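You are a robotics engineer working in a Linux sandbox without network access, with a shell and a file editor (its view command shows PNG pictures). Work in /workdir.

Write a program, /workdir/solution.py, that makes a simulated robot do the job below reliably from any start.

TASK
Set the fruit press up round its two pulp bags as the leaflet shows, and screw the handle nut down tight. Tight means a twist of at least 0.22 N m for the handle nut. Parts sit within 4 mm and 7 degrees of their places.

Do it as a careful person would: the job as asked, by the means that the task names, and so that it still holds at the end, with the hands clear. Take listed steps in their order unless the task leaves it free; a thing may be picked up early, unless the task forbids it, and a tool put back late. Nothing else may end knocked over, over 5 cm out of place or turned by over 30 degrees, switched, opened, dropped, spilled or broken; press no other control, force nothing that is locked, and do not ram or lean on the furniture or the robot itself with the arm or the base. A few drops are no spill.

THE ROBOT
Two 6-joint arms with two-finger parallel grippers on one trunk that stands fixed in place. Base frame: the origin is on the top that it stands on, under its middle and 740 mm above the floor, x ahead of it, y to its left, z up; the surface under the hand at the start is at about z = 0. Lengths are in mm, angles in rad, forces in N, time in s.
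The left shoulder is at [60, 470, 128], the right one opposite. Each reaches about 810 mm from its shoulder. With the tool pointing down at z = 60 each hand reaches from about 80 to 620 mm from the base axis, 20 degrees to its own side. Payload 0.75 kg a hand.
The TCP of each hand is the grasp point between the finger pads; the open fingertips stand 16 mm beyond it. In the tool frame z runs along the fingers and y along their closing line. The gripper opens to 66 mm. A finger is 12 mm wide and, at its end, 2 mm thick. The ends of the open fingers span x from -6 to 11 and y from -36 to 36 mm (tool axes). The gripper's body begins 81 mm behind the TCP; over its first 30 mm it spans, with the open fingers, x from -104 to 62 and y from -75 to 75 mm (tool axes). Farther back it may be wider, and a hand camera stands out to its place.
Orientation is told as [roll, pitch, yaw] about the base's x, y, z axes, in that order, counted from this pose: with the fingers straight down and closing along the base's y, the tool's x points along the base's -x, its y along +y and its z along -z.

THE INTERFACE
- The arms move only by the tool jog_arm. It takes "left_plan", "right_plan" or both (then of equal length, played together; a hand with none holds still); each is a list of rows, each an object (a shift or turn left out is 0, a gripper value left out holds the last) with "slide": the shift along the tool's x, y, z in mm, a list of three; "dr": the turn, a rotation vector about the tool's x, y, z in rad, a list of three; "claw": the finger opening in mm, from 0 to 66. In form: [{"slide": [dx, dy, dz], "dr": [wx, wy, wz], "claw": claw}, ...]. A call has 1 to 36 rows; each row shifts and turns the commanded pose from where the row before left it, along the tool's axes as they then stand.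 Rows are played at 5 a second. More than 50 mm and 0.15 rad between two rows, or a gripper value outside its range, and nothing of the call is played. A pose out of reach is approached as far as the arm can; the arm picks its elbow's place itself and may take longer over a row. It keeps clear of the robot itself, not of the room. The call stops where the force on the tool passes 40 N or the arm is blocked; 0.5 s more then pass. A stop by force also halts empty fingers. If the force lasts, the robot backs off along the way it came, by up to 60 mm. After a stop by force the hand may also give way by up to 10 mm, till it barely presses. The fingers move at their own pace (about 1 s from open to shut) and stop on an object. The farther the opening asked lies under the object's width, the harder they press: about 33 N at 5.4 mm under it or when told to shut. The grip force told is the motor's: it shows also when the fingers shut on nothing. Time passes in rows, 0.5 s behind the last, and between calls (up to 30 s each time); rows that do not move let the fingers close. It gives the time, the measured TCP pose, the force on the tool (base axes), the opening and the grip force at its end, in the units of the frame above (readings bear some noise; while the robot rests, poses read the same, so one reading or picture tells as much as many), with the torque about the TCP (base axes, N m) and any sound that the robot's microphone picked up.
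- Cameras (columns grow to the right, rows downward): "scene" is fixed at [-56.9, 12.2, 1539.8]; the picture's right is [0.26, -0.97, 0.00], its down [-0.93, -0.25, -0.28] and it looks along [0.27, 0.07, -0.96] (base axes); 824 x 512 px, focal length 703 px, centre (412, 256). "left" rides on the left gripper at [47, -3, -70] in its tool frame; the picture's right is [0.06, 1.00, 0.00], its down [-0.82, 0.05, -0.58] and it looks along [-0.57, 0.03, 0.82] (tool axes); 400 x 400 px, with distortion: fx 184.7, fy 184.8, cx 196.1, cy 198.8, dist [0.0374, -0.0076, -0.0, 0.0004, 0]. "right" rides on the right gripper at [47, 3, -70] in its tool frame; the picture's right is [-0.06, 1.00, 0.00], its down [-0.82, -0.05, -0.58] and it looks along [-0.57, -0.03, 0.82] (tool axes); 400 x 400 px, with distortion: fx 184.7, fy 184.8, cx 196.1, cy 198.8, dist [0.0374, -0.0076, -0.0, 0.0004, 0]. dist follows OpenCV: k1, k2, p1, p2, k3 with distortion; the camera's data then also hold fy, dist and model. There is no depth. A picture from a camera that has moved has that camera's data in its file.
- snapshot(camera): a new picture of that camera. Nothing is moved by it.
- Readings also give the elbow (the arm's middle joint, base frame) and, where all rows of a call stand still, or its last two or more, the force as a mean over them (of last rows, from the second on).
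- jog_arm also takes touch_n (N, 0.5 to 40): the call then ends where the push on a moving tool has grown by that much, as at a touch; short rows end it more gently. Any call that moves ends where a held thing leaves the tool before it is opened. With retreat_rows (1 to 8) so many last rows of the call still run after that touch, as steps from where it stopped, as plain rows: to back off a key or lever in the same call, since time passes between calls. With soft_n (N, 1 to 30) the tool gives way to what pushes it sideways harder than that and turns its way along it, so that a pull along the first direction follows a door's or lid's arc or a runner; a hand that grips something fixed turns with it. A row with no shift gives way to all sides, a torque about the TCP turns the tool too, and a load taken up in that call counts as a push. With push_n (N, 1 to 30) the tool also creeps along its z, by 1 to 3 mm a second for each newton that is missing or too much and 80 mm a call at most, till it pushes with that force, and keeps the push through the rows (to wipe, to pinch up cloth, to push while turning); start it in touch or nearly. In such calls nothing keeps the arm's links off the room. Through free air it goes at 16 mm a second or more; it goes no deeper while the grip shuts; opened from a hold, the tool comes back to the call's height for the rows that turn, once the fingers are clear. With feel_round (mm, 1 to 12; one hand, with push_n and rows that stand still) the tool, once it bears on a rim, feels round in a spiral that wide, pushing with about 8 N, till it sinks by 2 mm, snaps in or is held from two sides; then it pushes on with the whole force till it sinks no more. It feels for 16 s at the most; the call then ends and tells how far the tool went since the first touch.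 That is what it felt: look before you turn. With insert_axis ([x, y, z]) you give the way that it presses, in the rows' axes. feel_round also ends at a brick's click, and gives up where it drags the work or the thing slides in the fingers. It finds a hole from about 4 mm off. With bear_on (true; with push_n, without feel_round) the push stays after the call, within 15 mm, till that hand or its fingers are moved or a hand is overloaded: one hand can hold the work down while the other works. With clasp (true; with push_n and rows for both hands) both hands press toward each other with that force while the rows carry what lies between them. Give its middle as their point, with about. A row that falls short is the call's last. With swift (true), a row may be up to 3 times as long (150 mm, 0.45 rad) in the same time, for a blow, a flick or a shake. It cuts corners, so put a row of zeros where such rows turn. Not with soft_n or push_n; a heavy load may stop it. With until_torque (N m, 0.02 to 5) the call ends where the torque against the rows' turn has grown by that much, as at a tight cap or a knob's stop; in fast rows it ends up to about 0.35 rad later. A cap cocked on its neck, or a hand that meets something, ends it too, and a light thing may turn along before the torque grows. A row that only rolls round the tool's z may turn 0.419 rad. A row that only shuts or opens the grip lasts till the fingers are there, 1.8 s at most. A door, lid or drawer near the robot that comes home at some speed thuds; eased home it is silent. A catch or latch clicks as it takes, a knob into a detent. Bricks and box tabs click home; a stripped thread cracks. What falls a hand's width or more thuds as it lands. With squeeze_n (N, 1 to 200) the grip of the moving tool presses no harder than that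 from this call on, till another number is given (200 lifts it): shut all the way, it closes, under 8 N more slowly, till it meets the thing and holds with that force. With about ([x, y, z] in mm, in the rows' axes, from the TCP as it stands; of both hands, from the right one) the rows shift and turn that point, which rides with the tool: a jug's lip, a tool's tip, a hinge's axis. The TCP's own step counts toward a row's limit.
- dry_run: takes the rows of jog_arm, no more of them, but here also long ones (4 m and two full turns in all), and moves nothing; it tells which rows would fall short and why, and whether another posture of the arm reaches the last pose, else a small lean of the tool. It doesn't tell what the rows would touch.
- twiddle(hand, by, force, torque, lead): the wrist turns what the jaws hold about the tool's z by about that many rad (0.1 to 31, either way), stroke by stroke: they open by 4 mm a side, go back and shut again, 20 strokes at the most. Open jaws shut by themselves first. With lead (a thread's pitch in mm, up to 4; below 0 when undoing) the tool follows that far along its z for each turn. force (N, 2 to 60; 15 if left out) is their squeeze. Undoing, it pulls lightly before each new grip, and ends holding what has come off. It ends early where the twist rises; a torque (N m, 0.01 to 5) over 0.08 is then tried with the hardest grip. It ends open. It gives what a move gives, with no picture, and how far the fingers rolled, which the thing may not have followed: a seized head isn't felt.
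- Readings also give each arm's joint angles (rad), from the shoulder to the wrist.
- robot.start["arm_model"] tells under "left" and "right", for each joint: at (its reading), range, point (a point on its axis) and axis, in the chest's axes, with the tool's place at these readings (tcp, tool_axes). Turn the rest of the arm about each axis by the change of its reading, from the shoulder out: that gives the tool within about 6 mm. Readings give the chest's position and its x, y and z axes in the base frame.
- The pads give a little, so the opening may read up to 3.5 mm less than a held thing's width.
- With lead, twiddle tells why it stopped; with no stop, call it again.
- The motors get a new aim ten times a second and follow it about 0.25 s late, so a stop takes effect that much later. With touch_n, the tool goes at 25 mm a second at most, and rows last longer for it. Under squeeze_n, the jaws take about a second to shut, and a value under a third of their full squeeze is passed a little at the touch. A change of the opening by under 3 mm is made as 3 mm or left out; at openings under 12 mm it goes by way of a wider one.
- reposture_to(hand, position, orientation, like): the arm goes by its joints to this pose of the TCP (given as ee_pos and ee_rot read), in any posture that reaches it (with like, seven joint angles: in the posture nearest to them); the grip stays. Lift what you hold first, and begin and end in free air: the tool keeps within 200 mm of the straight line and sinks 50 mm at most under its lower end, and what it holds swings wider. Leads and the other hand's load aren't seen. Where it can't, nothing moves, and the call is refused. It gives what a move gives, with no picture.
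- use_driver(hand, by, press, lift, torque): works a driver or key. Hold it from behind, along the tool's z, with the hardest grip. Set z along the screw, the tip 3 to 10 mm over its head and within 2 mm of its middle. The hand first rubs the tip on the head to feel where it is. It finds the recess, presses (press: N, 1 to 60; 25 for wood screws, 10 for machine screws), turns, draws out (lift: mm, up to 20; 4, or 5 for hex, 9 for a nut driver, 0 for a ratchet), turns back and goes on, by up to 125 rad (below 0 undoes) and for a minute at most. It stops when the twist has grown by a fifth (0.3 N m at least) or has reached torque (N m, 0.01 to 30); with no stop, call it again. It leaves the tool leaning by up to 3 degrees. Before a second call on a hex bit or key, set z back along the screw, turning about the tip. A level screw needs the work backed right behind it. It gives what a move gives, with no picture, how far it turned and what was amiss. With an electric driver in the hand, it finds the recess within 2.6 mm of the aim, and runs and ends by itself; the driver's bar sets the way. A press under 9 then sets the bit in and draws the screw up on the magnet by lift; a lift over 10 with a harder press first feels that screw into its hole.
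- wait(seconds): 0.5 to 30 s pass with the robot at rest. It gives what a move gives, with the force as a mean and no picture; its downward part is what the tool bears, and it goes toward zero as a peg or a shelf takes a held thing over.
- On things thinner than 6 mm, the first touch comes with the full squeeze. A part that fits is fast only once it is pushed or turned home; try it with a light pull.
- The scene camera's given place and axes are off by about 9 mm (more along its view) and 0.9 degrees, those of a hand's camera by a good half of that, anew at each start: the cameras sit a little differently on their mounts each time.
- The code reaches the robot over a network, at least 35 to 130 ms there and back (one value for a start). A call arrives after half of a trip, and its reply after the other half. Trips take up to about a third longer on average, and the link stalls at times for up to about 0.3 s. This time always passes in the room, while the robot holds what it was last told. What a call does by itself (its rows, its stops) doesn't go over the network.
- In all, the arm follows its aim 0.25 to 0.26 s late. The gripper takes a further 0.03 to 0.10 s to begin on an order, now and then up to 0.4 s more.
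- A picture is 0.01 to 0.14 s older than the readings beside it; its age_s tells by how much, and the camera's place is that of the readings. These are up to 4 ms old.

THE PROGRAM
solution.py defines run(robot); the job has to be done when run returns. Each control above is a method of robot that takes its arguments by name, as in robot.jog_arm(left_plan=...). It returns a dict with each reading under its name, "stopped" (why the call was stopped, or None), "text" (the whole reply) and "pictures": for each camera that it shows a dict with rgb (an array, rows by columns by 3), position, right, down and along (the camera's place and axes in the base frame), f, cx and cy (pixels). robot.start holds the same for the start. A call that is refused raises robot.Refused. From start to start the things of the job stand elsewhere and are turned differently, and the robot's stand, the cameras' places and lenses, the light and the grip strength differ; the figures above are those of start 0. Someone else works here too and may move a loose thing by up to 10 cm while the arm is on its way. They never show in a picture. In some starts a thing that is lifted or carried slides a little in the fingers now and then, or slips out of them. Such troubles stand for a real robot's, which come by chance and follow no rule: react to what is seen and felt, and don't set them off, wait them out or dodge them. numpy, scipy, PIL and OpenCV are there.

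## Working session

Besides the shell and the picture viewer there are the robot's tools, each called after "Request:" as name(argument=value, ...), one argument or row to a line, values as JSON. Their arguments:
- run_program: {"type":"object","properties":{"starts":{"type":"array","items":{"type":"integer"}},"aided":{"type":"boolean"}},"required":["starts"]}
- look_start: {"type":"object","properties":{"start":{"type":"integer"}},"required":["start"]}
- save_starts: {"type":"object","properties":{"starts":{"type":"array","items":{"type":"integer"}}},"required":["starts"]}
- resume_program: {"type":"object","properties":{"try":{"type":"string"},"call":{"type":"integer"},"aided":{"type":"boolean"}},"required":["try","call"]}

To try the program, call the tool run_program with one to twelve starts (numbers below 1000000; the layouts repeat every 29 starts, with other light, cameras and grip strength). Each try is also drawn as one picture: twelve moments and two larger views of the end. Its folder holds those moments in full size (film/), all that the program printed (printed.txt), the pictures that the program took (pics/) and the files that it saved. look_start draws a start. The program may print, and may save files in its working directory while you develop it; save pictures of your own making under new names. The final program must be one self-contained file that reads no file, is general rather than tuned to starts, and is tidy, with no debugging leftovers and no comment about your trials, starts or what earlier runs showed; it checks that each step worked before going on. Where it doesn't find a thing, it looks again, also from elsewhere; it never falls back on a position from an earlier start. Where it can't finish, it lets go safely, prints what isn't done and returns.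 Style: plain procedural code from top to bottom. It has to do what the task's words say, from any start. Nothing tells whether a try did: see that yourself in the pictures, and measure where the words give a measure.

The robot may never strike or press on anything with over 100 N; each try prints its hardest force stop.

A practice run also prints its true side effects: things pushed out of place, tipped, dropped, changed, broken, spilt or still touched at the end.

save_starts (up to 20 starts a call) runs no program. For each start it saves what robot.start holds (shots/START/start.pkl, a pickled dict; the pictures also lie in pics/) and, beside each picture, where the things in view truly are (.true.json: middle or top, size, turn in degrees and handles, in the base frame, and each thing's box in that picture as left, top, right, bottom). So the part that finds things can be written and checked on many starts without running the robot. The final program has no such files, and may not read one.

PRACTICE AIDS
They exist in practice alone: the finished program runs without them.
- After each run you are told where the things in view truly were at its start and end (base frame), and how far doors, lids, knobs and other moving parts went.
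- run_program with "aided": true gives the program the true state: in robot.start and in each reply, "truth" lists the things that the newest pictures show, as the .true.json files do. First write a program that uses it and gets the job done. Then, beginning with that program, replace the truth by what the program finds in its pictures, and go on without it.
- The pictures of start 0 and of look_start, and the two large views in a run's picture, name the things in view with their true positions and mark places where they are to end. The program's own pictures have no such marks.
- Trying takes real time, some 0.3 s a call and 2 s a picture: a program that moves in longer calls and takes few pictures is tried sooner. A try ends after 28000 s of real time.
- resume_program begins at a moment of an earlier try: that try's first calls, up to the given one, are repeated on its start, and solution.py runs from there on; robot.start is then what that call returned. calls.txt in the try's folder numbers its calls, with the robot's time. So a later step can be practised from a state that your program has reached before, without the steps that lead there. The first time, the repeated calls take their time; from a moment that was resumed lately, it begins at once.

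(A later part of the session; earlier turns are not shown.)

```bash
cd /workdir; cat src/40_vision.py src/50_search.py
```

```text
# ---------------------------------------------------------------- pictures

# Hue (degrees), hue tolerance and the least and most saturation, in log(R/G), log(B/G).
TINTS = {"red": (-5, 22, 0.25, 9), "purple": (42, 26, 0.25, 9), "green": (-150, 45, 0.15, 9),
         "wood": (-60, 20, 0.2, 0.9), "brass": (-77, 13, 0.6, 9)}
JOINT_DOUBT = np.array([0.9, 0.45, 0.35, 2.5, 2, 2.5]) * DEG
MOUNT_DOUBT = spread(0.4, 0.4, 0.4, 0.2, 0.2, 0.2)
STAND_DOUBT = spread(5.5, 2.5, 0.4, 0.3, 0.3, 0.1)
ARM_PLAY = spread(0.7, 0.7, 0.7, 0.15, 0.15, 0.15)


def ramp(value, width):
    return np.clip(0.5 + value / width, 0, 1)


def likeness(colours, rgb, white):
    """How well pixels match each named colour, from 0 to 1; white is the bare table's colour."""
    level = (rgb + 6) / (white + 6)
    red, blue = np.log(level[..., 0] / level[..., 1]), np.log(level[..., 2] / level[..., 1])
    hue, strength = np.arctan2(blue, red), np.hypot(red, blue)
    plain = ramp(0.3 - strength, 0.2)
    matches = []
    for colour in colours:
        if colour in TINTS:
            middle, tolerance, least, most = TINTS[colour]
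            match = (ramp(tolerance - abs(wrap(hue - middle * DEG)) / DEG, 12)
                     * ramp(strength - least, least * 0.7) * ramp(most - strength, 0.4))
        elif colour == "dark":
            match = plain * ramp(0.62 - level[..., 1], 0.25)
        elif colour == "pale":
            match = plain * ramp(level[..., 1] - 1.1, 0.2)
        else:
            match = plain
        if colour == "wood":
            glaring = ramp(rgb[..., 0] - 242, 12) * ramp(-blue - 0.1, 0.1) * ramp(0.3 - red, 0.1)
            match = np.maximum(match, glaring)
        if colour == "brass":
            match = np.maximum(match, ramp(rgb[..., :2].min(-1) - 222, 30) * ramp(-blue, 0.1))
        matches.append(match)
    return matches


def camera_pose(picture):
    pose = shift(*picture["position"])
    axes = np.array([picture["right"], picture["down"], picture["along"]]).T
    pose[:3, :3] = Rotation.from_matrix(axes).as_matrix()
    return pose


def project(lens, points):
    """Pixels of points given in the camera's frame."""
    depth = np.maximum(points[..., Z], 1)
    x, y = points[..., X] / depth, points[..., Y] / depth
    square = np.minimum(x * x + y * y, 3)
    gain = 1 + square * (lens.k1 + square * lens.k2)
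    return np.stack([x * gain * lens.fx + lens.cx, y * gain * lens.fy + lens.cy], -1)


def sample(image, pixels):
    pixels = pixels.astype(np.float32)
    return cv2.remap(image, pixels[..., 0], pixels[..., 1], cv2.INTER_LINEAR,
                     borderMode=cv2.BORDER_REPLICATE)


def in_sight(view, points):
    """Pixels of points in the camera's frame, and which are in the picture, clear of the robot."""
    pixels = project(view.lens, points)
    height, width = view.near.shape
    inside = ((pixels[..., 0] > 3) & (pixels[..., 0] < width - 4)
              & (pixels[..., 1] > 3) & (pixels[..., 1] < height - 4) & (points[..., Z] > 8))
    index = np.where(inside[..., None], pixels + 0.5, 0).astype(int)
    return pixels, inside & (points[..., Z] < view.near[index[..., 1], index[..., 0]])


def robot_depth(w, view, size):
    """For each pixel, the depth from which the robot itself is in the way."""
    near = np.full(size, 5000, np.int16)
    pieces = [(piece, arm is view.arm) for arm in w.arms for piece in
              arm_pieces(arm, arm.joints, arm.opening)[len(HAND_BOXES) * (arm is view.arm):]]
    seen = [(apply(inv(view.pose), piece), own) for piece, own in pieces]
    for points, own in sorted(seen, key=lambda item: -item[0][:, Z].min()):
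        chords = np.linspace(points[:, None], points[None], 7).reshape(-1, 3)
        chords = chords[chords[:, Z] > 3]
        if len(chords):
            hull = cv2.convexHull(np.clip(project(view.lens, chords), -2000, 2000).astype(np.int32))
            depth = int(chords[:, Z].min())
            cv2.fillConvexPoly(near, hull, depth)
            cv2.polylines(near, [hull], True, depth, 5 if own else 3)
    return near


def make_view(w, arm, picture):
    joints = solve_joints(arm.told, camera_pose(picture) @ inv(arm.told.mount))
    view = Record(arm=arm, lens=arm.lens, joints=joints, pose=tool_pose(arm, joints) @ arm.mount,
                  rgb=cv2.GaussianBlur(np.asarray(picture["rgb"], np.uint8), (0, 0), 0.6))
    view.near = robot_depth(w, view, view.rgb.shape[:2])
    spots = corners(np.arange(20, 700, 10), np.arange(-520, 520, 10), [0])
    pixels, clear = in_sight(view, apply(inv(view.pose), spots))
    view.table = view.rgb[tuple(pixels[clear].astype(int).T[::-1])].astype(np.float32)
    view.white = table_colour(view)
    return view


def table_colour(view):
    """The colour of the bare table in this picture."""
    bare = view.table[likeness(["grey"], view.table, view.arm.white)[0] > 0.5]
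    return np.median(bare, 0) if len(bare) > 100 else view.arm.white


def balance_white(w, views):
    for arm in w.arms:
        arm.white = np.median(np.vstack([view.table for view in views if view.arm is arm]), 0)
    for view in views:
        view.white = table_colour(view)


def mount_from_fingers(arm, rgb, opening):
    """Where the camera truly sits on the hand, from the outline of the fingers in its picture."""
    sides = [((9.07, 1.44, 15.77), (17.26, 19.04, -25), 1, np.linspace(0.06, 0.8, 14)),
             ((-0.96, 0.04, 15.77), (-15.49, 4.02, -25), -1, np.linspace(0.06, 0.8, 14)),
             ((9.07, 0.04, 15.77), (-0.96, 0.04, 15.77), -1, np.linspace(0.25, 0.75, 4))]
    points, runs = [], []
    for finger in (1, -1):
        for start, end, sense, shares in sides:
            start, end = (np.array([start, end]) + (0, opening / 2, 0)) * (1, finger, 1)
            points += [start + share * (end - start) for share in shares]
            runs += [sense * finger * unit(end - start)] * len(shares)
    points, ahead = (apply(inv(arm.told.mount), np.add(points, k * np.array(runs))) for k in (0, 1))
    across = unit(project(arm.lens, ahead) - project(arm.lens, points))[:, ::-1] * (-1, 1)
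    bright = cv2.GaussianBlur(np.asarray(rgb, np.float32).max(2), (0, 0), 0.8)
    offset = np.zeros(3)
    for pitch, count, gap, ceiling in ((1.2, 13, 2, 110), (0.4, 4, 1, 255), (0.1, 4, 1, 255)):
        trials = offset + pitch * corners(*[range(-count, count + 1)] * 3)
        pixels = project(arm.lens, points - trials[:, None])
        image = np.minimum(bright, ceiling)
        contrast = sample(image, pixels - gap * across) - sample(image, pixels + gap * across)
        offset = trials[contrast.mean(1).argmax()]
    return arm.told.mount @ shift(*offset)


# ---------------------------------------------------------------- fitting shapes to pictures

def covered(points, triangles):
    """Which points lie behind one of the triangles, all in the camera's frame."""
    a, b, c = triangles.astype(np.float32).swapaxes(0, 1)
    normal = np.cross(b - a, c - a)
    height = (normal * a).sum(1)
    a, b, c, normal, height = (part[height < 0] for part in (a, b, c, normal, height))
    points = (points - 0.8 * unit(points)).astype(np.float32)
    hit = points @ normal.T < height
    for u, v in ((a, b), (b, c), (c, a)):
        hit &= points @ np.cross(u, v).T <= 0
    return hit.any(1)


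def hidden(view, points, scene):
    """Which points, in the camera's frame, lie behind a thing of the scene."""
    behind = np.zeros(len(points), bool)
    rays, to_camera = unit(points), inv(view.pose)
    for thing in scene:
        seen = to_camera @ thing.pose
        middle = apply(seen, thing.shape.middle)[0]
        close = ~behind & (middle @ middle - (rays @ middle) ** 2 < thing.shape.radius ** 2)
        if close.any():
            behind[close] = covered(points[close], apply(seen, thing.shape.triangles))
    return behind


def edge_points(view, thing, scene):
    """Points on the thing's edges that the view should show, in the thing's own frame."""
    seen = inv(view.pose) @ thing.pose
    start, end, one, other = thing.shape.edges.swapaxes(0, 1)
    toward = inv(seen)[:3, 3] - start
    front, also = (toward * one).sum(1) > 0, (toward * other).sum(1) > 0
    chosen = np.flatnonzero((front != also) | (thing.shape.sharp & front & also))
    a, b = (project(view.lens, apply(seen, ends[chosen])) for ends in (start, end))
    lengths = np.minimum(norm(a - b, axis=1), 400) / 3
    marks = np.arange(0.5, lengths.sum())
    slot = np.searchsorted(np.cumsum(lengths), marks)
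    edge = chosen[slot]
    run = (end - start)[edge]
    points = end[edge] - run * ((np.cumsum(lengths)[slot] - marks) / lengths[slot])[:, None]
    outward = (np.cross(run, toward[edge]) * (one + other)[edge]).sum(1)
    run = unit(run) * np.where(outward < 0, -1, 1)[:, None]
    clear = in_sight(view, apply(seen, points))[1]
    clear[clear] = ~hidden(view, apply(seen, points[clear]), scene)
    points, run, edge = points[clear], run[clear], edge[clear]
    rays = unit(apply(seen, points))
    beside = 2000 * (rays + 0.012 * unit(np.cross(rays, run @ seen[:3, :3].T)))
    alike = [item for item in scene if item.shape.colour == thing.shape.colour]
    stark = (front != also)[edge] & ~hidden(view, beside, alike) & (thing.shape.colour != "grey")
    return Record(view=view, thing=thing, points=points, runs=run, stark=stark,
                  drawn=thing.shape.drawn[edge])


def find_edges(pair, span):
    """Looks for edges up to span pixels to either side of where the pair's points should be."""
    view, seen = pair.view, inv(pair.view.pose) @ pair.thing.pose
    points = apply(seen, pair.points)
    pixels = project(view.lens, points)
    along = unit(project(view.lens, apply(seen, pair.points + 0.05 * pair.runs)) - pixels)
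    across = along[:, ::-1] * (-1, 1)
    pitch = 1.0 if span > 4 else 0.5
    offsets = np.arange(-span - 3, span + 3.01, pitch)
    line = pixels[:, None] + offsets[:, None] * across[:, None]
    profile = sum(sample(view.rgb, line + k * along[:, None]) / np.float32(3) for k in (-1.2, 0, 1.2))
    match = likeness([pair.thing.shape.colour], profile, view.white)[0]
    far, close = int(2 / pitch), int(1 / pitch)
    slope = norm(profile[:, 2:] - profile[:, :-2], axis=2) / (3.46 * pitch)
    index = np.arange(far + close, len(offsets) - far - close)
    before, peak, after = slope[:, index - 2], slope[:, index - 1], slope[:, index]
    inner, outer = match[:, index - far], match[:, index + far]
    fitting = np.where(pair.stark[:, None], inner * (1 - 0.8 * outer), 0.6 * inner * (1 + outer) / 2)
    fitting = np.where(pair.drawn[:, None], 0.6 * np.maximum(inner, outer), fitting)
    worth = (peak > before) * (peak >= after) * ramp(peak - 5, 7) * (0.04 + 0.96 * fitting)
    place = offsets[index] + pitch * (before - after) / np.minimum(
        2 * (before + after) - 4 * peak, -1e-6)
    best = np.argsort(-worth, 1)[:, :5]
    pair.offsets, pair.worth = (np.take_along_axis(part, best, 1) for part in (place, worth))
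    gradient = np.stack([((project(view.lens, points + 0.01 * axis) - pixels) * across).sum(1)
                         for axis in np.eye(3)], 1) @ view.pose[:3, :3].T * 100
    pair.rates = np.c_[gradient, np.cross(apply(view.pose, points), gradient)]
    pair.noise = np.hypot(0.45, 0.3 * norm(gradient, axis=1))


def calibration_twists(view):
    """How one standard error in each joint, the camera's mount and the arm's stand moves a view."""
    arm = view.arm
    return np.c_[joint_twists(arm, view.joints) * JOINT_DOUBT,
                 twists(view.pose @ inv(arm.mount)) @ MOUNT_DOUBT, twists(arm.stand) @ STAND_DOUBT]


def adjust(views, things, scene, spans, carrier=None, free_views=True, calibrate=False):
    """Moves views and things, each within its doubt, till their edges lie on the pictures' edges.

    A held thing moves with the carrier's view. Each thing is told its support: the share of its
    edge points that found an edge. Returns the unknowns, in standard errors, by their owners.
    """
    causes = {id(view): {id(view): twists(view.pose @ inv(view.arm.mount)) @ ARM_PLAY}
              if free_views else {} for view in views}
    if calibrate:
        for view in views:
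            causes[id(view)][view.arm.name] = calibration_twists(view)
    for thing in things:
        causes[id(thing)] = {id(thing): twists(thing.pose) @ thing.doubt}
        if thing.held:
            causes[id(thing)].update(causes[id(carrier)])
    widths = {key: block.shape[1] for cause in causes.values() for key, block in cause.items()}
    slots = {key: slice(end - widths[key], end)
             for key, end in zip(widths, np.cumsum(list(widths.values())))}
    size = sum(widths.values())
    basis = {owner: np.zeros((6, size)) for owner in causes}
    for owner, cause in causes.items():
        for key, block in cause.items():
            basis[owner][:, slots[key]] = block
    origins = [(item, item.pose) for item in views + things]
    pairs = [edge_points(view, thing, scene) for view in views for thing in things]
    pairs = [pair for pair in pairs if len(pair.points) >= 6]
    unknowns, earlier = np.zeros(size), np.zeros(size)
    if calibrate:
        for view in views:
            earlier[slots[view.arm.name]] = view.arm.errors
    for span in spans:
        for pair in pairs:
            find_edges(pair, span)
        before = unknowns
        for blur in np.geomspace(span / 2, max(span / 5, 0.5), 4):
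            information, pull = np.eye(size), -unknowns - earlier
            for pair in pairs:
                lever = basis[id(pair.thing)] - basis[id(pair.view)]
                used = np.flatnonzero(lever.any(0))
                miss = pair.offsets - (pair.rates @ (lever @ (unknowns - before)))[:, None]
                votes = pair.worth * np.exp(-0.5 * (miss / np.maximum(blur, pair.noise)[:, None]) ** 2)
                total = votes.sum(1)
                weight = min(1, 80 / len(total)) / (total + 0.3) / np.maximum(blur, pair.noise) ** 2
                stiffness = pair.rates.T @ (pair.rates * (weight * total)[:, None])
                information[np.ix_(used, used)] += lever[:, used].T @ stiffness @ lever[:, used]
                pull += lever.T @ (pair.rates.T @ (weight * (votes * miss).sum(1)))
                pair.support = np.minimum(votes.max(1) / 0.5, 1)
            unknowns = unknowns + np.linalg.solve(information, pull)
        for item, origin in origins:
            item.pose = origin @ step_pose(np.linalg.solve(twists(origin), basis[id(item)] @ unknowns))
    for item, _ in origins:
        support = np.concatenate([[0]] + [pair.support for pair in pairs
                                          if item is pair.thing or item is pair.view])
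        item.support, item.points_seen = support.mean(), len(support) - 1
    return Record(unknowns=unknowns, slots=slots, covariance=inv(information), pairs=pairs)


# ---------------------------------------------------------------- searching the table

CELL = 4.0
LEVELS = np.array([5, 13, 21, 31, 44, 60, 82, 108.0])
LEAST_MERIT = 0.27
NOTHING = 5000.0


def depth_of(view, things):
    """For each pixel, how far the nearest of these things is; they come out a little too wide."""
    depth = np.full(np.array(view.near.shape) // 2, NOTHING, np.float32)
    for thing in things:
        points = apply(inv(view.pose) @ thing.pose, thing.shape.skin)
        pixels = (project(view.lens, points) + 0.5) / 2
        inside = ((pixels >= 0) & (pixels < depth.shape[::-1])).all(1) & (points[:, Z] > 20)
        np.minimum.at(depth, tuple(pixels[inside].astype(int).T[::-1]), points[inside, Z].astype(np.float32))
    return cv2.erode(depth, np.ones((3, 3))).repeat(2, 0).repeat(2, 1)


def texture(view):
    """How busy the picture is round each pixel, from 0 to 1."""
    contrast = cv2.morphologyEx(view.rgb[..., 1], cv2.MORPH_GRADIENT, np.ones((5, 5)))
    return ramp(contrast / view.white[1] - 0.2, 0.25)


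def colour_volume(w, views, kinds):
    """For each cell above the table, the share of the views that see a kind's colour there.

    Where a view shows a known thing of that colour, it has no say.
    """
    colours = sorted({w.shapes[kind].colour for kind in kinds})
    xs, ys = np.arange(30, 830, CELL), np.arange(-720, 740, CELL)
    cells = np.stack(np.meshgrid(xs, ys, LEVELS, indexing="ij"), -1).astype(np.float32)
    cells = cells.reshape(len(xs), -1, 3)
    tallies = np.zeros((len(colours), 2) + cells.shape[:2], np.float32)
    for view in views:
        image = view.rgb.astype(np.float32)
        points = apply(inv(view.pose).astype(np.float32), cells)
        pixels, clear = in_sight(view, points)
        weight = clear * np.clip((800 - norm(points, axis=-1)) / 400, 0, 1)
        for (votes, total), colour, match in zip(tallies, colours, likeness(colours, image, view.white)):
            if colour == "grey":
                match = match * texture(view)
            known = depth_of(view, [thing for thing in w.things if thing.shape.colour == colour])
            voice = weight * (sample(cv2.dilate(known, np.ones((3, 3))), pixels) >= NOTHING)
            votes += voice * sample(match.astype(np.float32), pixels)
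            total += voice
    shares = (tallies[:, 0] / (tallies[:, 1] + 0.15)).reshape(len(colours), len(xs), len(ys), -1)
    return Record(xs=xs, ys=ys, shares=dict(zip(colours, shares)))


def template(shape, pose):
    """What the colour volume should hold round a thing: weights, level by level, summing to 0."""
    half = int((shape.radius + norm(shape.middle[:2])) / CELL) + 6
    cells = np.stack(np.meshgrid(*[np.arange(-half, half + 1) * CELL] * 2, indexing="ij"), -1)
    skin = apply(pose, shape.skin)
    size = int(half * CELL + 260) // 2
    share = np.zeros((len(LEVELS),) + cells.shape[:2], np.float32)
    for slant in -arc(0.8, np.pi / 3 if shape.colour == "pale" else np.pi * 5 / 6, 6):
        shadow = np.zeros((2 * size, 2 * size), np.float32)
        spots = np.round((skin[:, :2] - skin[:, 2:] * slant) / 2).astype(int) + size
        shadow[spots[:, Y], spots[:, X]] = 1
        shadow = cv2.morphologyEx(shadow, cv2.MORPH_CLOSE, np.ones((3, 3)))
        share += [sample(shadow, (cells - z * slant) / 2 + size) / 6 for z in LEVELS]
    core = share ** 4
    around = cv2.dilate((core.max(0) > 0.5).astype(np.uint8), np.ones((9, 9)))
    halo = (1 - share) ** 4 * around * (LEVELS < skin[:, Z].max() + 30)[:, None, None]
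    return core / core.sum() - halo / halo.sum()


def candidates(volume, shape, poses, count):
    """The places where the volume looks most like the thing in one of these poses, best first."""
    shares = np.ascontiguousarray(np.moveaxis(volume.shares[shape.colour], -1, 0))
    scores = np.array([sum(cv2.filter2D(level, -1, weights, borderType=cv2.BORDER_CONSTANT)
                           for level, weights in zip(shares, template(shape, pose)) if weights.any())
                       for pose in poses])
    best = scores.max(0)
    peaks = np.argwhere((best == cv2.dilate(best, np.ones((9, 9)))) & (best > 0.03))
    peaks = peaks[np.argsort(-best[tuple(peaks.T)])[:count]]
    return [shift(volume.xs[i], volume.ys[j]) @ poses[scores[:, i, j].argmax()] for i, j in peaks]


def make_thing(w, kind, pose, doubt=None):
    return Record(kind=kind, shape=w.shapes[kind], pose=pose, doubt=doubt, held=False,
                  placed=False, sure=True, regrips=0, support=0.0, points_seen=0, merit=0.0)


def of_kind(w, kind):
    return [thing for thing in w.things if thing.kind == kind]


def forget(w, thing):
    w.things = [item for item in w.things if item is not thing]


def middle_of(thing):
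    return apply(thing.pose, thing.shape.middle)[0]


def resting_doubt(pose, distance, degrees, height=0.01):
    """Uncertainty of a thing that may shift and turn on what it rests on."""
    level = pose[:3, :3].T
    return block_diag(level, level) @ spread(distance, distance, height, height / 3, height / 3,
                                             degrees)


def some_points(shape, pose, count=60):
    return apply(pose, shape.skin[::len(shape.skin) // count])


def points_round(spot):
    return np.vstack([circle(radius, 25, 12, spot[:2]) for radius in (30, 80, 130)])


def views_of(views, points, count):
    """The views that show most of these points, and from nearest by."""
    seen = [apply(inv(view.pose), points) for view in views]
    worth = np.array([(in_sight(view, spots)[1] / norm(spots, axis=1) ** 2).sum()
                      for view, spots in zip(views, seen)])
    return [views[k] for k in np.argsort(-worth)[:count] if worth[k] > 0]


def filling(views, thing, scene):
    """The share of the thing's visible skin that has its colour, and how much of it is visible."""
    skin = some_points(thing.shape, thing.pose, 150)
    others, matches = [item for item in scene if item is not thing], [np.zeros(0)]
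    for view in views:
        points = apply(inv(view.pose), skin)
        pixels, clear = in_sight(view, points)
        clear[clear] = ~hidden(view, points[clear], others)
        rgb = sample(view.rgb, pixels + circle(1, 0, 4)[:, None, :2])[:, clear].astype(np.float32)
        matches.append(likeness([thing.shape.colour], rgb, view.white)[0].max(0))
    matches = np.concatenate(matches)
    return matches.sum() / (len(matches) + 1), len(matches) / len(skin)


def merit_of(w, views, thing):
    """How well a fitted thing agrees with the views in edges and colour, from 0 to 1."""
    return thing.support * filling(views, thing, w.things)[0] * min(1, thing.points_seen / 150)


def overlaps(thing, others):
    """Whether the thing would share its room with another."""
    skin = apply(thing.pose, thing.shape.skin[::5])
    for other in others:
        local = apply(inv(other.pose), skin)
        inside = ((local > other.shape.low - 4) & (local < other.shape.high + 4)).all(1).mean()
        if inside > (0.15 if other.kind == thing.kind else 0.45):
            return True
    return False


def best_fit(w, views, kind, guesses, slack=4):
    """The thing of this kind that fits the views best, starting from each guess of its pose."""
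    views = views_of(views, some_points(w.shapes[kind], guesses[0]), 9)
    trials = [make_thing(w, kind, pose, resting_doubt(pose, slack, 12)) for pose in guesses]
    for spans, keep in (((slack + 3, 4), 3), ((3, 2), 1)):
        for trial in trials:
            adjust(views, [trial], w.things + [trial], spans, free_views=False)
        trials = sorted(trials, key=lambda trial: -trial.support)[:keep]
    trials[0].merit = merit_of(w, views, trials[0])
    return trials[0]


def standing(pose):
    """Whether a thing stands upright on the table or in the rack."""
    return pose[Z, Z] > 0.995 and pose[Z, 3] < RACK_FLOOR + 5


def rack_slots(w, pose):
    """If this pose is over the rack, poses along the nearest of its lanes."""
    for rack in of_kind(w, "rack"):
        x, y, _ = apply(inv(rack.pose), pose[:3, 3])[0]
        if abs(x) < 54 and abs(y) < 148:
            lane = 34.2 * np.round(x / 34.2).clip(-1, 1)
            return list(rack.pose @ shift(lane, y + np.array([0, -10, 10]), RACK_FLOOR))
    return []


def grounded(w, pose):
    """The nearest pose that stands upright on the table or in the rack."""
    return shift(*pose[:2, 3], RACK_FLOOR if rack_slots(w, pose) else 0) @ turn(Z, heading(pose))


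def look_alikes(kind, pose):
    """This pose of a thing, and others that are easily mistaken for it."""
    if kind == "stave" and standing(pose):
        return [pose, *pose @ shift(np.array([0, -4, -8])) @ turn(Z, np.pi)]
    return [pose]


def guesses_near(w, kind, pose):
    """Poses to start fitting from, for a thing that the colour volume puts about here."""
    if kind == "leaflet":
        return pose @ shift(y=np.arange(-180, 181, 15))
    step = {"base": 15, "floor": 15, "hoop": 15, "bag": 60, "stave": 60}.get(kind, 180)
    spins = turn(Z, np.arange(0, KINDS[kind].period, step) * DEG)
    if kind != "stave":
        return pose @ spins
    slots = [slot @ turn(Z, angle) for slot in rack_slots(w, pose) for angle in (0, np.pi)]
    return [*grounded(w, pose) @ spins, *slots]


def missing(w):
    return [kind for kind, entry in KINDS.items() if len(of_kind(w, kind)) < entry.count]


def standing_fits(w, views, volume, kind, slack=4):
    """Fits for the missing things of this kind, where the volume hints that they stand; best first."""
    wanted = KINDS[kind].count - len(of_kind(w, kind))
    fixed = kind in ("rack", "leaflet")
    yaws = np.arange(-12, 13, 4) if fixed else np.arange(0, KINDS[kind].period, 30)
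    spots = [pose for pose in candidates(volume, w.shapes[kind], turn(Z, yaws * DEG), 30)
             if not overlaps(make_thing(w, kind, pose), w.things)]
    found = [best_fit(w, views, kind, guesses_near(w, kind, pose), slack)
             for pose in spots[:2 * wanted + (10 if kind == "stave" else 3)]]
    return sorted(found, key=lambda thing: -thing.merit)


def discover(w, views, kinds, slack=4):
    """Adds the missing things of these kinds to the scene, as far as the views show them standing."""
    volume = colour_volume(w, views, kinds) if kinds else None
    for kind in kinds:
        for thing in standing_fits(w, views, volume, kind, slack):
            if kind in missing(w) and thing.merit > LEAST_MERIT / 2 and not overlaps(thing, w.things):
                pose = grounded(w, thing.pose) if kind == "stave" else thing.pose
                thing = best_fit(w, views, kind, look_alikes(kind, pose), 2)
                if thing.merit > LEAST_MERIT:
                    w.things.append(thing)


def recalibrate(w, views, spans, slack):
    """Fits the arms' joint offsets, mounts and stands so that all views agree on the things."""
    for thing in w.things:
        thing.doubt = resting_doubt(thing.pose, slack, 3)
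    fit = adjust(views, w.things, w.things, spans, calibrate=True)
    for arm in w.arms:
        error = fit.unknowns[fit.slots[arm.name]]
        arm.errors = arm.errors + error
        arm.offsets = JOINT_DOUBT * arm.errors[:6]
        arm.mount = step_pose(MOUNT_DOUBT @ error[6:12]) @ arm.mount
        arm.stand = arm.stand @ step_pose(STAND_DOUBT @ error[12:])
    for view in views:
        view.pose = tool_pose(view.arm, view.joints) @ view.arm.mount


def map_table(w, views):
    """Finds the press, calibrates the arms on it and on the bulky things, then finds the rest."""
    balance_white(w, views)
    volume = colour_volume(w, views, ["base"])
    spots = candidates(volume, w.shapes["base"], [np.eye(4)], 1)
    if not spots:
        return
    w.things = [make_thing(w, "base", spots[0])]
    for spans in ((30, 20), (16, 10), (8, 5)):
        recalibrate(w, views, spans, 15)
    guesses = guesses_near(w, "base", w.things.pop().pose)
    w.things = [best_fit(w, views, "base", guesses)]
    recalibrate(w, views, (6, 4), 10)
    discover(w, views, ("rack", "bag", "plate", "floor"), 8)
    for spans in ((10, 6), (5, 3)):
        recalibrate(w, views, spans, 10)
    w.things = of_kind(w, "base") + of_kind(w, "rack")
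    for spans in ((5, 3), (3, 2)):
        discover(w, views, missing(w))
        recalibrate(w, views, spans, 6)
    recalibrate(w, views, (2, 2), 6)
    w.tray = of_kind(w, "base")[0].pose @ shift(z=49)
```

```bash
cd /workdir; cat src/55_fallen.py src/60_room.py src/70_motion.py
```

```text
# ---------------------------------------------------------------- finding things that have fallen

def evidence(w, views, colour, spot, reach_out):
    """For each cell round a spot, how strongly the views speak for an unknown thing of this colour."""
    axes = [at + np.arange(-reach_out, reach_out, CELL) for at in spot[:2]] + [np.arange(-CELL, 275, CELL)]
    cells = np.stack(np.meshgrid(*axes, indexing="ij"), -1).astype(np.float32)
    votes, voices = np.zeros((2,) + cells.shape[:3], np.float32)
    for view in views:
        depth = depth_of(view, w.things)
        alike = depth_of(view, [thing for thing in w.things if thing.shape.colour == colour])
        match = likeness([colour], view.rgb.astype(np.float32), view.white)[0].astype(np.float32)
        match = np.maximum(match, cv2.dilate(match, np.ones((3, 3))) - 0.3)
        marked = texture(view) * (1 - cv2.dilate(view.known_edges, np.ones((5, 5))))
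        news = np.where(alike < np.minimum(depth + 5, NOTHING), 0.1 + 0.6 * marked, 1)
        if colour == "grey":
            news *= np.maximum(marked, cv2.dilate(depth, np.ones((7, 7))) < NOTHING)
        gain = (match * news - 1.5 * (1 - match)).astype(np.float32)
        for rows in np.array_split(np.arange(len(cells)), len(cells) // 20):
            points = apply(inv(view.pose).astype(np.float32), cells[rows].reshape(len(rows), -1, 3))
            pixels, clear = in_sight(view, points)
            weight = (clear * (points[..., Z] < sample(depth, pixels) + 8)
                      * np.clip((800 - points[..., Z]) / 400, 0, 1)).reshape(votes[rows].shape)
            votes[rows] += weight * sample(gain, pixels).reshape(weight.shape)
            voices[rows] += weight
    volume = Record(values=np.pad((votes / (voices + 1.5))[1:-1, 1:-1, 1:-1], 1, constant_values=-2),
                    origin=cells[0, 0, 0])
    known = np.vstack([w.fixtures] + [apply(thing.pose, thing.shape.skin) for thing in w.things])
    np.minimum.at(volume.values, cell_index(volume, known), -0.3)
    return volume


def cell_index(volume, points):
    index = ((points - volume.origin) / CELL + 0.5).astype(int)
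    return tuple(np.moveaxis(np.clip(index, 0, np.array(volume.values.shape) - 1), -1, 0))


def likely_poses(volume, shape, count):
    """Poses of any kind in which the shape fills the volume's best cells, by a random climb."""
    if volume.values.max() < 0.1:
        return []
    random, size = np.random.default_rng(0), 12000
    points = random.choice(shape.skin, 90) - shape.middle
    odds = np.clip(volume.values.ravel().astype(float), 1e-3, None) ** 5
    seeds = np.unravel_index(random.choice(len(odds), size, p=odds / odds.sum()), volume.values.shape)
    poses = shift(*(volume.origin + CELL * np.transpose(seeds)).T)
    poses[:, :3, :3] = Rotation.from_quat(random.normal(size=(size, 4))).as_matrix()
    poses = poses @ shift(*-random.choice(points, size).T)
    scores = volume.values[cell_index(volume, apply(poses, points))].mean(1)
    for keep, rounds, step in ((3000, 8, 9), (1000, 20, 6), (400, 40, 3), (200, 40, 1.5)):
        best = np.argsort(-scores)[:keep]
        poses, scores = poses[best], scores[best]
        for _ in range(rounds):
            nudge = random.normal(size=(keep, 6)) * step * (random.random((keep, 6)) < 0.45)
            trials = shift(*nudge.T[:3])
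            trials[:, :3, :3] = Rotation.from_rotvec(nudge[:, 3:] * 2 / shape.radius).as_matrix()
            trials = poses @ trials
            gains = volume.values[cell_index(volume, apply(trials, points))].mean(1)
            poses[gains > scores], scores = trials[gains > scores], np.maximum(gains, scores)
    chosen, skin = [], cKDTree(shape.skin - shape.middle)
    for pose in poses[np.argsort(-scores)][:(scores > 0.05).sum()]:
        if all(skin.query(apply(inv(other) @ pose, points))[0].max() > 9 for other in chosen):
            chosen.append(pose)
        if len(chosen) == count:
            break
    return [pose @ shift(*-shape.middle) for pose in chosen]


def mark_known_edges(w, view):
    """Notes where in the picture the edges of the known things run."""
    view.known_edges = np.zeros(view.near.shape, np.uint8)
    for thing in w.things:
        points = apply(inv(view.pose) @ thing.pose, edge_points(view, thing, w.things).points)
        for column, row in np.round(project(view.lens, points)).astype(int).tolist():
            cv2.circle(view.known_edges, (column, row), 2, 1, -1)


def free_fit(w, views, kind, pose):
    """The thing fitted from this pose on, free to tilt and rise, and weighed by what it newly explains."""
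    thing = make_thing(w, kind, pose)
    views = views_of(views, some_points(thing.shape, pose), 8)
    for spans in ((6, 4), (3, 2)):
        thing.doubt = twists(shift(*thing.shape.middle)) @ spread(3, 3, 3, 5, 5, 5)
        fit = adjust(views, [thing], w.things + [thing], spans, free_views=False)
    fresh = np.zeros(1)
    for pair in fit.pairs:
        pixels = project(pair.view.lens, apply(inv(pair.view.pose) @ thing.pose, pair.points))
        fresh = np.r_[fresh, pair.support[sample(pair.view.known_edges, pixels[None])[0] == 0]]
    thing.support, thing.points_seen = fresh.mean(), len(fresh)
    thing.merit = merit_of(w, views, thing)
    thing.weight = thing.merit ** 2 * np.sqrt(len(fresh))
    return thing


def has_sunk(w, nut):
    """Whether the nut has slid down the spindle unturned, as it does only when it is upside down."""
    return on_spindle(w, nut) and middle_of(nut)[Z] - w.tray[Z, 3] < STEPS["nut"].offset[Z] + 10


def come_to_rest(w, views, thing):
    """The fitted thing, set on the table if it seems to lie there, and upright if it may be."""
    shape, pose = thing.shape, thing.pose
    if pose[Z, Z] < 0 and thing.kind in REVERSIBLE:
        pose = pose @ flips(shape)[1]
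    if thing.kind == "nut" and pose[Z, Z] > 0 and has_sunk(w, thing):
        pose = pose @ flips(shape)[1]
    feet = corners(*np.c_[shape.low, shape.high][:2], [0])
    if pose[Z, Z] > 0.99 and abs(apply(pose, feet) - apply(grounded(w, pose), feet)).max() < 4:
        return best_fit(w, views, thing.kind, [grounded(w, pose)], 2)
    lowest = apply(pose, shape.skin)[:, Z].min()
    thing.pose = shift(z=-lowest) @ pose if lowest < 2.5 else pose
    return thing


def laid_flat(shape, pose):
    """The pose turned by quarters in all ways about its middle, and set on the table."""
    turns = np.tile(np.eye(4), (24, 1, 1))
    turns[:, :3, :3] = Rotation.create_group("O").as_matrix()
    poses = pose @ shift(*shape.middle) @ turns @ shift(*-shape.middle)
    return shift(z=-apply(poses, shape.skin)[..., Z].min(1)) @ poses


def plausible(w, thing):
    """Whether a fit is over the table and rests on it or on a known thing."""
    skin, (x, y, _) = apply(thing.pose, thing.shape.skin), middle_of(thing)
    known = cKDTree(np.vstack([apply(item.pose, item.shape.skin) for item in w.things]))
    lowest = skin[:, Z].min()
    return (x > -30 and abs(y) < SIDE_WALLS and lowest > -8
            and (lowest < 5 or known.query(skin[::3], distance_upper_bound=6)[0].min() < 6))


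def seek(w, views, kind, spots, reach_out, hints=(), ruled_out=()):
    """The best fit round the spots for one more thing of this kind, whichever way it lies, or None."""
    shape, poses = w.shapes[kind], list(hints)
    for view in views:
        mark_known_edges(w, view)
    for spot in spots:
        volume = evidence(w, views_of(views, points_round(spot), 9), shape.colour, spot, reach_out)
        poses += likely_poses(volume, shape, 8)
    fits = sorted((free_fit(w, views, kind, pose) for pose in poses), key=lambda fit: -fit.weight)
    poses = [pose for fit in fits[:3] for pose in fit.pose @ flips(shape)[1:]]
    if fits and fits[0].merit < 0.6:
        poses += list(laid_flat(shape, fits[0].pose))
    fits += [free_fit(w, views, kind, pose) for pose in poses]
    for fit in sorted(fits, key=lambda fit: -fit.weight):
        if fit.merit > LEAST_MERIT / 2 and plausible(w, fit) and all(
                norm(middle_of(fit) - place) > 30 for place in ruled_out):
            return come_to_rest(w, views, fit)
    return None


# ---------------------------------------------------------------- keeping clear

BACK_WALL, SIDE_WALLS, FAR, CARRY = 795.0, 800.0, 60.0, 42.0
PARKED = np.array([0.1, -0.8, 1.9, 0, 1.6, 0])
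JOINT_LEVERS = np.array([500, 450, 350, 140, 200, 110.0])


def box_balls(sides, cell):
    """Balls (x, y, z, radius) that fill a box."""
    counts = [max(1, round((high - low) / cell)) for low, high in sides]
    centres = corners(*[np.linspace(*side, 2 * n + 1)[1::2] for side, n in zip(sides, counts)])
    return np.c_[centres, np.full(len(centres), 0.5 * norm(np.ptp(sides, axis=1) / counts))]


def finger_balls():
    balls = []
    for z in (14.5, 11.5, 8, 3.5, -2, -9, -17, -27, -39, -53, -68):
        low, high, inner, outer = finger_section(z)
        radius = (outer - inner) / 2 + 0.6
        balls += [(x, (inner + outer) / 2, z, radius)
                  for x in np.linspace(low + 0.8 * radius, high - 0.8 * radius, 3)]
    return np.array(balls)


FINGER = finger_balls()
BODY = np.vstack([box_balls(sides, 26) for sides in HAND_BOXES])
HAND = np.vstack([FINGER, FINGER * (1, -1, 1, 1), BODY])
HAND_SPREAD = np.outer(np.repeat([0.5, -0.5, 0], [len(FINGER), len(FINGER), len(BODY)]), (0, 1, 0))
FORE_BALLS = np.array([(x, 0, 0, 42) for x in range(0, 331, 30)], float)
UPPER_BALLS = np.array([(max(0, z - 240), 0, z, 52) for z in range(180, 301, 40)], float)
RADII = np.r_[HAND[:, 3], FORE_BALLS[:, 3], UPPER_BALLS[:, 3]]


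def hand_centres(opening):
    return HAND[:, :3] + np.multiply.outer(opening, HAND_SPREAD)


def ball_centres(arm, joints, opening):
    upper, fore, _, tool = links(arm, joints)
    return np.concatenate([apply(tool, hand_centres(opening)), apply(fore, FORE_BALLS[:, :3]),
                           apply(upper, UPPER_BALLS[:, :3])], -2)


def ball_skin(centres, radii):
    directions = unit(np.delete(corners(*[(-1, 0, 1)] * 3), 13, 0))
    return (centres[..., None, :] + radii[:, None, None] * directions).reshape(-1, 3)


def arm_skin(arm, joints, opening):
    """Points all over the arm in one posture or several."""
    return ball_skin(ball_centres(arm, joints, opening), RADII)


def fixtures():
    """Points all over the arms' pedestals and the camera post between them."""
    solids = [lathe([(55, 0), (55, 50), (30, 60), (30, 700)])]
    solids += [lathe([(108, 0), (108, 30), (98, 35), (98, 165)], centre=(60, y)) for y in (470, -470)]
    return np.vstack([skin_points(vertices[faces], 6) for vertices, faces in solids])


def other_arm(w, arm):
    return w.arms[arm is w.arms[0]]


def make_room(w, without=(), extra=()):
    """All that stands on the table, but for some things, and with some more points."""
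    points = [apply(thing.pose, thing.shape.skin) for thing in w.things
              if not thing.held and not any(thing is item for item in without)]
    return cKDTree(np.vstack([w.fixtures, *points, *extra]), 32, False, balanced_tree=False)


def room_round(w, arm):
    """The room as this arm finds it, with the other arm in it."""
    other = other_arm(w, arm)
    extra = [arm_skin(other, other.joints, other.opening)]
    if other.load:
        extra.append(apply(other.load.pose, other.load.shape.skin))
    return make_room(w, extra=extra)


def ball_gaps(room, centres, radii, far):
    """How far each ball is from the room, the table and the walls, up to far."""
    gaps = np.empty(centres.shape[:-1])
    for group in (radii < 13, (radii >= 13) & (radii < 35), radii >= 35):
        if group.any():
            gaps[..., group] = room.query(centres[..., group, :], eps=0.03,
                                          distance_upper_bound=far + radii[group].max())[0]
    planes = np.minimum(BACK_WALL - centres[..., X], SIDE_WALLS - abs(centres[..., Y]))
    return np.minimum(np.minimum(gaps, np.minimum(planes, centres[..., Z] + 2.5)) - radii, far)


def clearance(room, arm, joints, opening, load=None, far=FAR):
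    """The least gap between the arm, with a load given by points in its tool's frame, and all else."""
    centres = ball_centres(arm, joints, opening)
    gaps = ball_gaps(room, centres, RADII, far).min(-1)
    bulky = np.flatnonzero((HAND[:, 3] > 10) & (HAND[:, Z] > -130))[::2]
    points, radii = centres[..., bulky, :], RADII[bulky]
    if load is not None:
        carried, size = apply(tool_pose(arm, joints), load), np.full(len(load), 3.0)
        gaps = np.minimum(gaps, ball_gaps(room, carried, size, far).min(-1))
        points, radii = np.concatenate([points, carried[..., ::4, :]], -2), np.r_[radii, size[::4]]
    limbs = np.r_[len(HAND):len(HAND) + 9:2, len(RADII) - len(UPPER_BALLS):len(RADII)]
    own = norm(points[..., None, :] - centres[..., None, limbs, :], axis=-1)
    return np.minimum(gaps, 2 * (own - radii[:, None] - RADII[limbs] + 8).min((-1, -2)))


def finger_gap(w, arm):
    count = 2 * len(FINGER)
    centres = apply(arm.tool, hand_centres(arm.opening)[:count])
    return ball_gaps(room_round(w, arm), centres, RADII[:count], FAR).min()


def load_points(arm):
    if not arm.load:
        return None
    skin = arm.load.shape.skin
    cells = np.round(skin / 13).astype(int) @ [1 << 24, 1 << 12, 1]
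    return apply(arm.grip, skin[np.unique(cells, return_index=True)[1]])


def burden(arm, joints, kind):
    """A price for carrying such a thing far from the shoulder; infinite where that would stall."""
    torque = shoulder_load(arm, joints, MASSES.get(kind, 0))
    return np.where(torque < 12.4, 4 * np.clip(torque - 11.2, 0, None) ** 2, np.inf)


def low_postures(arm, goal):
    """Postures that hold the load upright and low, on the way to the goal and to either side of it."""
    loads = tool_pose(arm, np.linspace(arm.joints, goal, 8)) @ arm.grip
    places = np.linspace(loads[0, :2, 3], loads[-1, :2, 3], len(loads))
    aside = unit(places[-1] - places[0])[::-1] * (-1, 1)
    turns = turn(Z, np.array([heading(load) for load in loads])) @ inv(arm.grip)
    return [reach(arm, shift(*(places + off * aside).T, height) @ turns)
            for off in (0, -70, 70, -150, 150) for height in (CARRY, 100, 160, loads[-1, Z, 3])]


def way_points(arm, goal, low, extra):
    """Postures round the straight way to the goal; extra ones are scattered at random."""
    direct = np.linspace(arm.joints, goal, 5)
    tools = tool_pose(arm, direct)
    inward = unit((arm.stand - tools)[:, :2, 3]).T
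    lifted = [reach(arm, shift(*(back * inward), up) @ tools)
              for up in (60, 130, 210) for back in (0, 90, 190)]
    drawn = [reach(arm, tools[[0, -1]] @ shift(z=-back)) for back in (40, 100)]
    folded = [direct + share * (PARKED - direct) * (0, 1, 1, 0, 0.5, 0) for share in (0.2, 0.5, 1)]
    nodes = np.vstack(lifted + drawn + folded + (low_postures(arm, goal) if low else []))
    nodes = nodes[~np.isnan(nodes[:, 0])]
    random = np.random.default_rng(extra)
    scattered = random.choice(np.vstack([nodes, direct, direct]), extra) + random.normal(
        size=(extra, 6)) * random.uniform(10, 70, (extra, 1)) / JOINT_LEVERS
    return np.vstack([nodes, np.clip(scattered, JOINT_LOW, JOINT_HIGH)])


def cheapest_route(nodes, toll, caution):
    """The cheapest way from the first node to the second, as joint angles and gaps, or None.

    Legs are examined only once they look best; caution makes long unexamined legs look worse.
    """
    tolls, lengths = toll(nodes)[0], norm((nodes[:, None] - nodes) * JOINT_LEVERS, axis=-1) + 1e-3
    costs = lengths * (tolls[:, None] + tolls) / 2 * (1 + caution * lengths) + 40
    best, route, legs = np.inf, None, {}
    while len(legs) < (150 if route is None else 30):
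        total, previous = dijkstra(costs, indices=1, return_predecessors=True)
        if best <= 1.1 * total[0]:
            break
        stops = [0]
        while stops[-1] != 1:
            stops.append(previous[stops[-1]])
        chain = list(zip(stops, stops[1:]))
        for a, b in set(chain) - set(legs):
            joints = np.linspace(nodes[a], nodes[b], int(lengths[a, b] / 18) + 2)[1:]
            cost, gaps = toll(joints)
            legs[a, b] = np.c_[joints, gaps]
            costs[a, b] = costs[b, a] = lengths[a, b] * cost.mean() + 40
        if sum(costs[leg] for leg in chain) < best:
            best, route = sum(costs[leg] for leg in chain), np.vstack([legs[leg] for leg in chain])
    return None if route is None else (route[:, :6], route[:, 6])


def find_route(w, arm, goal):
    """A way to the goal that keeps wide of all things, or None.

    An empty hand goes high. A load goes low and upright where it can, in case it falls.
    """
    room, load = room_round(w, arm), load_points(arm)
    ends = np.array([arm.joints, goal])
    end_gaps = clearance(room, arm, ends, arm.opening, load)

    def toll(joints):
        gaps, tools = clearance(room, arm, joints, arm.opening, load), tool_pose(arm, joints)
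        away = norm((joints[:, None] - ends) * JOINT_LEVERS, axis=-1)
        needed = np.minimum((end_gaps - 2 + 0.12 * away).min(1), 14)
        height = apply(tools, HAND[:1, :3] if load is None else load)[..., Z].min(-1)
        cost = 1 + 8 * (1 - gaps / FAR) ** 3
        if low:
            cost += np.clip(height - CARRY, 0, None) / 40
        else:
            cost += np.clip(170 - height, 0, None) / 25
        if arm.load:
            cost += (5 * np.sqrt(np.clip(1 - (tools @ arm.grip)[:, Z, Z], 0, 0.2))
                     + np.minimum(burden(arm, joints, arm.load.kind), 20))
        return np.where(gaps > needed, cost, np.inf), gaps

    for low, extra in [(True, 0)] * bool(arm.load) + [(False, 0), (False, 60), (False, 200)]:
        route = cheapest_route(np.vstack([ends, way_points(arm, goal, low, extra)]), toll, low / 500)
        if route:
            return route
    return None




# ---------------------------------------------------------------- moving the arms

# Per joint, in rad: the lag from friction, and what each mm of the hand's lever adds to it and to the sag.
FRICTION_LAG = np.array([2.8, -1.8, 2.5, 2.5, 3, 2]) / 1e3
FRICTION_GROWTH = np.array([0, 3.1, 1.5, 0, 0, 0]) / 1e5
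SAG_GROWTH = np.array([0, 3.7, 3, 0, 0, 0]) / 1e5
TURN_LEVER = 333.0


def tool_reading(reply, arm):
    pose = shift(*reply[arm.name + "_ee_pos"])
    pose[:3, :3] = Rotation.from_euler("xyz", reply[arm.name + "_ee_rot"]).as_matrix()
    return pose @ FINGERS_DOWN


def set_joints(arm, joints):
    arm.joints, arm.tool = joints, tool_pose(arm, joints)
    if arm.load:
        arm.load.pose = arm.tool @ arm.grip


def take_readings(w, reply):
    for arm in w.arms:
        set_joints(arm, solve_joints(arm.told, tool_reading(reply, arm)))
        arm.opening = float(reply[arm.name + "_grip_width"])
        arm.force = np.array(reply[arm.name + "_ft_force"])
        arm.torque = np.array(reply[arm.name + "_ft_torque"])


def jog(w, arm, rows, **options):
    """Plays the rows. Raises if the load is lost or the arm is stopped; a torque stop is returned."""
    for first in range(0, len(rows), 36):
        reply = w.robot.jog_arm(**{arm.name + "_plan": rows[first:first + 36]}, **options)
        take_readings(w, reply)
        stop, w.last_spot = reply["stopped"], arm.tool[:3, 3]
        if stop:
            arm.lead = np.array([0, 1, 1, 0, 0, 0.0])
        if arm.load and (arm.opening < arm.held_width / 2 - 0.5 or "left the tool" in str(stop)):
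            lost, arm.load = arm.load, None
            forget(w, lost)
            raise RuntimeError(f"a {lost.kind} slipped out of the {arm.name} hand")
        if stop and "until_torque" not in options:
            raise RuntimeError(f"the {arm.name} arm was {stop.split(';')[0]}")
        if stop:
            return stop
    return None


def set_fingers(w, arm, opening, **options):
    jog(w, arm, [{"claw": float(opening)}], **options)


def straight(start, end, spacing=8):
    """Poses along the straight way from one pose to another, without the first."""
    step = pose_step(inv(start) @ end)
    count = int(max(norm(step[:3]), TURN_LEVER * norm(step[3:])) / spacing) + 1
    return np.array([start @ step_pose(step * (k + 1) / count) for k in range(count)])


def aims_for(arm, joints):
    """Tool poses that lead the soft arm through these postures against its weight and friction."""
    upper, fore, _, tool = links(arm.told, joints)
    levers = np.zeros_like(joints)
    for k, link in ((1, upper), (2, fore)):
        levers[:, k] = norm((tool @ shift(z=-110) - link)[:, :2, 3], axis=1)
    bands = np.maximum(FRICTION_LAG + FRICTION_GROWTH * levers, 0.002)
    leads = [arm.lead]
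    for change in np.diff(joints, axis=0):
        leads.append(np.clip(leads[-1] + change / 0.002, -1, 1))
    arm.lead = leads[-1]
    return tool_pose(arm.told, joints + bands * leads - SAG_GROWTH * levers)


def drive(w, arm, path, pace, opening=None, **options):
    """Runs the arm through these joint angles at so many mm a row."""
    path = np.vstack([arm.joints, path])
    tools = tool_pose(arm.told, path)
    steps = np.array([pose_step(step) for step in inv(tools[:-1]) @ tools[1:]])
    lengths = np.max([norm(steps[:, :3], axis=1), TURN_LEVER * norm(steps[:, 3:], axis=1),
                      230 * abs(np.diff(path, axis=0)).max(1)], 0) + 1e-6
    along = np.r_[0, np.cumsum(lengths)]
    fine = np.linspace(0, along[-1], 200)
    speed = np.interp(fine, along[1:], np.broadcast_to(pace, lengths.shape))
    speed[[0, -1]] = np.minimum(speed[[0, -1]], 2)
    speed = np.sqrt((speed ** 2 + 24 * abs(fine[:, None] - fine)).min(1))
    clock = np.r_[0, np.cumsum(np.diff(fine) * 2 / (speed[1:] + speed[:-1]))]
    marks = np.interp(np.linspace(0, clock[-1], int(clock[-1]) + 2), clock, fine)
    joints = np.stack([np.interp(marks, along, angles) for angles in path.T], 1)
    aims = aims_for(arm, joints)
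    aims = np.vstack([aims[:1]] + [straight(*pair, 49.5) for pair in zip(aims, aims[1:])])
    rows = [{"slide": step[:3].tolist(), "dr": step[3:].tolist()}
            for step in map(pose_step, inv(aims[:-1]) @ aims[1:])]
    if opening is not None:
        rows[-min(len(rows), 6)]["claw"] = float(opening)
    return jog(w, arm, rows, **options)


def glide(w, arm, tool, pace=10, opening=None):
    drive(w, arm, solve_joints(arm, straight(arm.tool, tool)), pace, opening)


def misfit(tool, goal, points):
    """How far the worst of these points of the tool is from its goal; the height counts less."""
    return norm((apply(tool, points) - apply(goal, points)) * (1, 1, 0.45), axis=1).max()


def settle(w, arm, tool, tolerance, points=corners([4], [-25, 25], [16])):
    """Corrects the soft arm until these points of the tool are within the tolerance; returns their error."""
    for attempt in range(9):
        error = misfit(arm.tool, tool, points)
        if error < tolerance * (1 + attempt / 8) or attempt == 8:
            return error
        glide(w, arm, arm.tool @ step_pose(pose_step(inv(arm.tool) @ tool) * (1 - 0.6 / (1 + error))), 6)


def go(w, arm, goal, opening=None):
    """Takes the arm to the goal if there is a clear way, and tells whether there was."""
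    if norm((goal - arm.joints) * JOINT_LEVERS) < (40 if goal is PARKED else 2):
        if opening and abs(opening - arm.opening) > 1:
            set_fingers(w, arm, opening)
        return True
    route = find_route(w, arm, goal)
    if route is None:
        return False
    path, gaps = route
    drive(w, arm, path, np.clip(0.9 * gaps, 8, 38), opening)
    if norm((arm.tool - tool_pose(arm, goal))[:3, 3]) > 22:
        set_joints(arm, goal)
        drive(w, arm, path[:-8:-1], 12)
        raise RuntimeError(f"the {arm.name} arm met something on its way")
    return True


def travel(w, arm, goal, opening=None):
    """Takes the arm to the goal, parking the other arm if it bars all ways."""
    if not go(w, arm, goal, opening):
        if not (go(w, other_arm(w, arm), PARKED) and go(w, arm, goal, opening)):
            raise RuntimeError(f"the {arm.name} arm finds no clear way")


def look(w, arm):
    picture = w.robot.snapshot(camera=arm.name)["pictures"][arm.name]
    view = make_view(w, arm, picture)
    set_joints(arm, view.joints)
    return view
```

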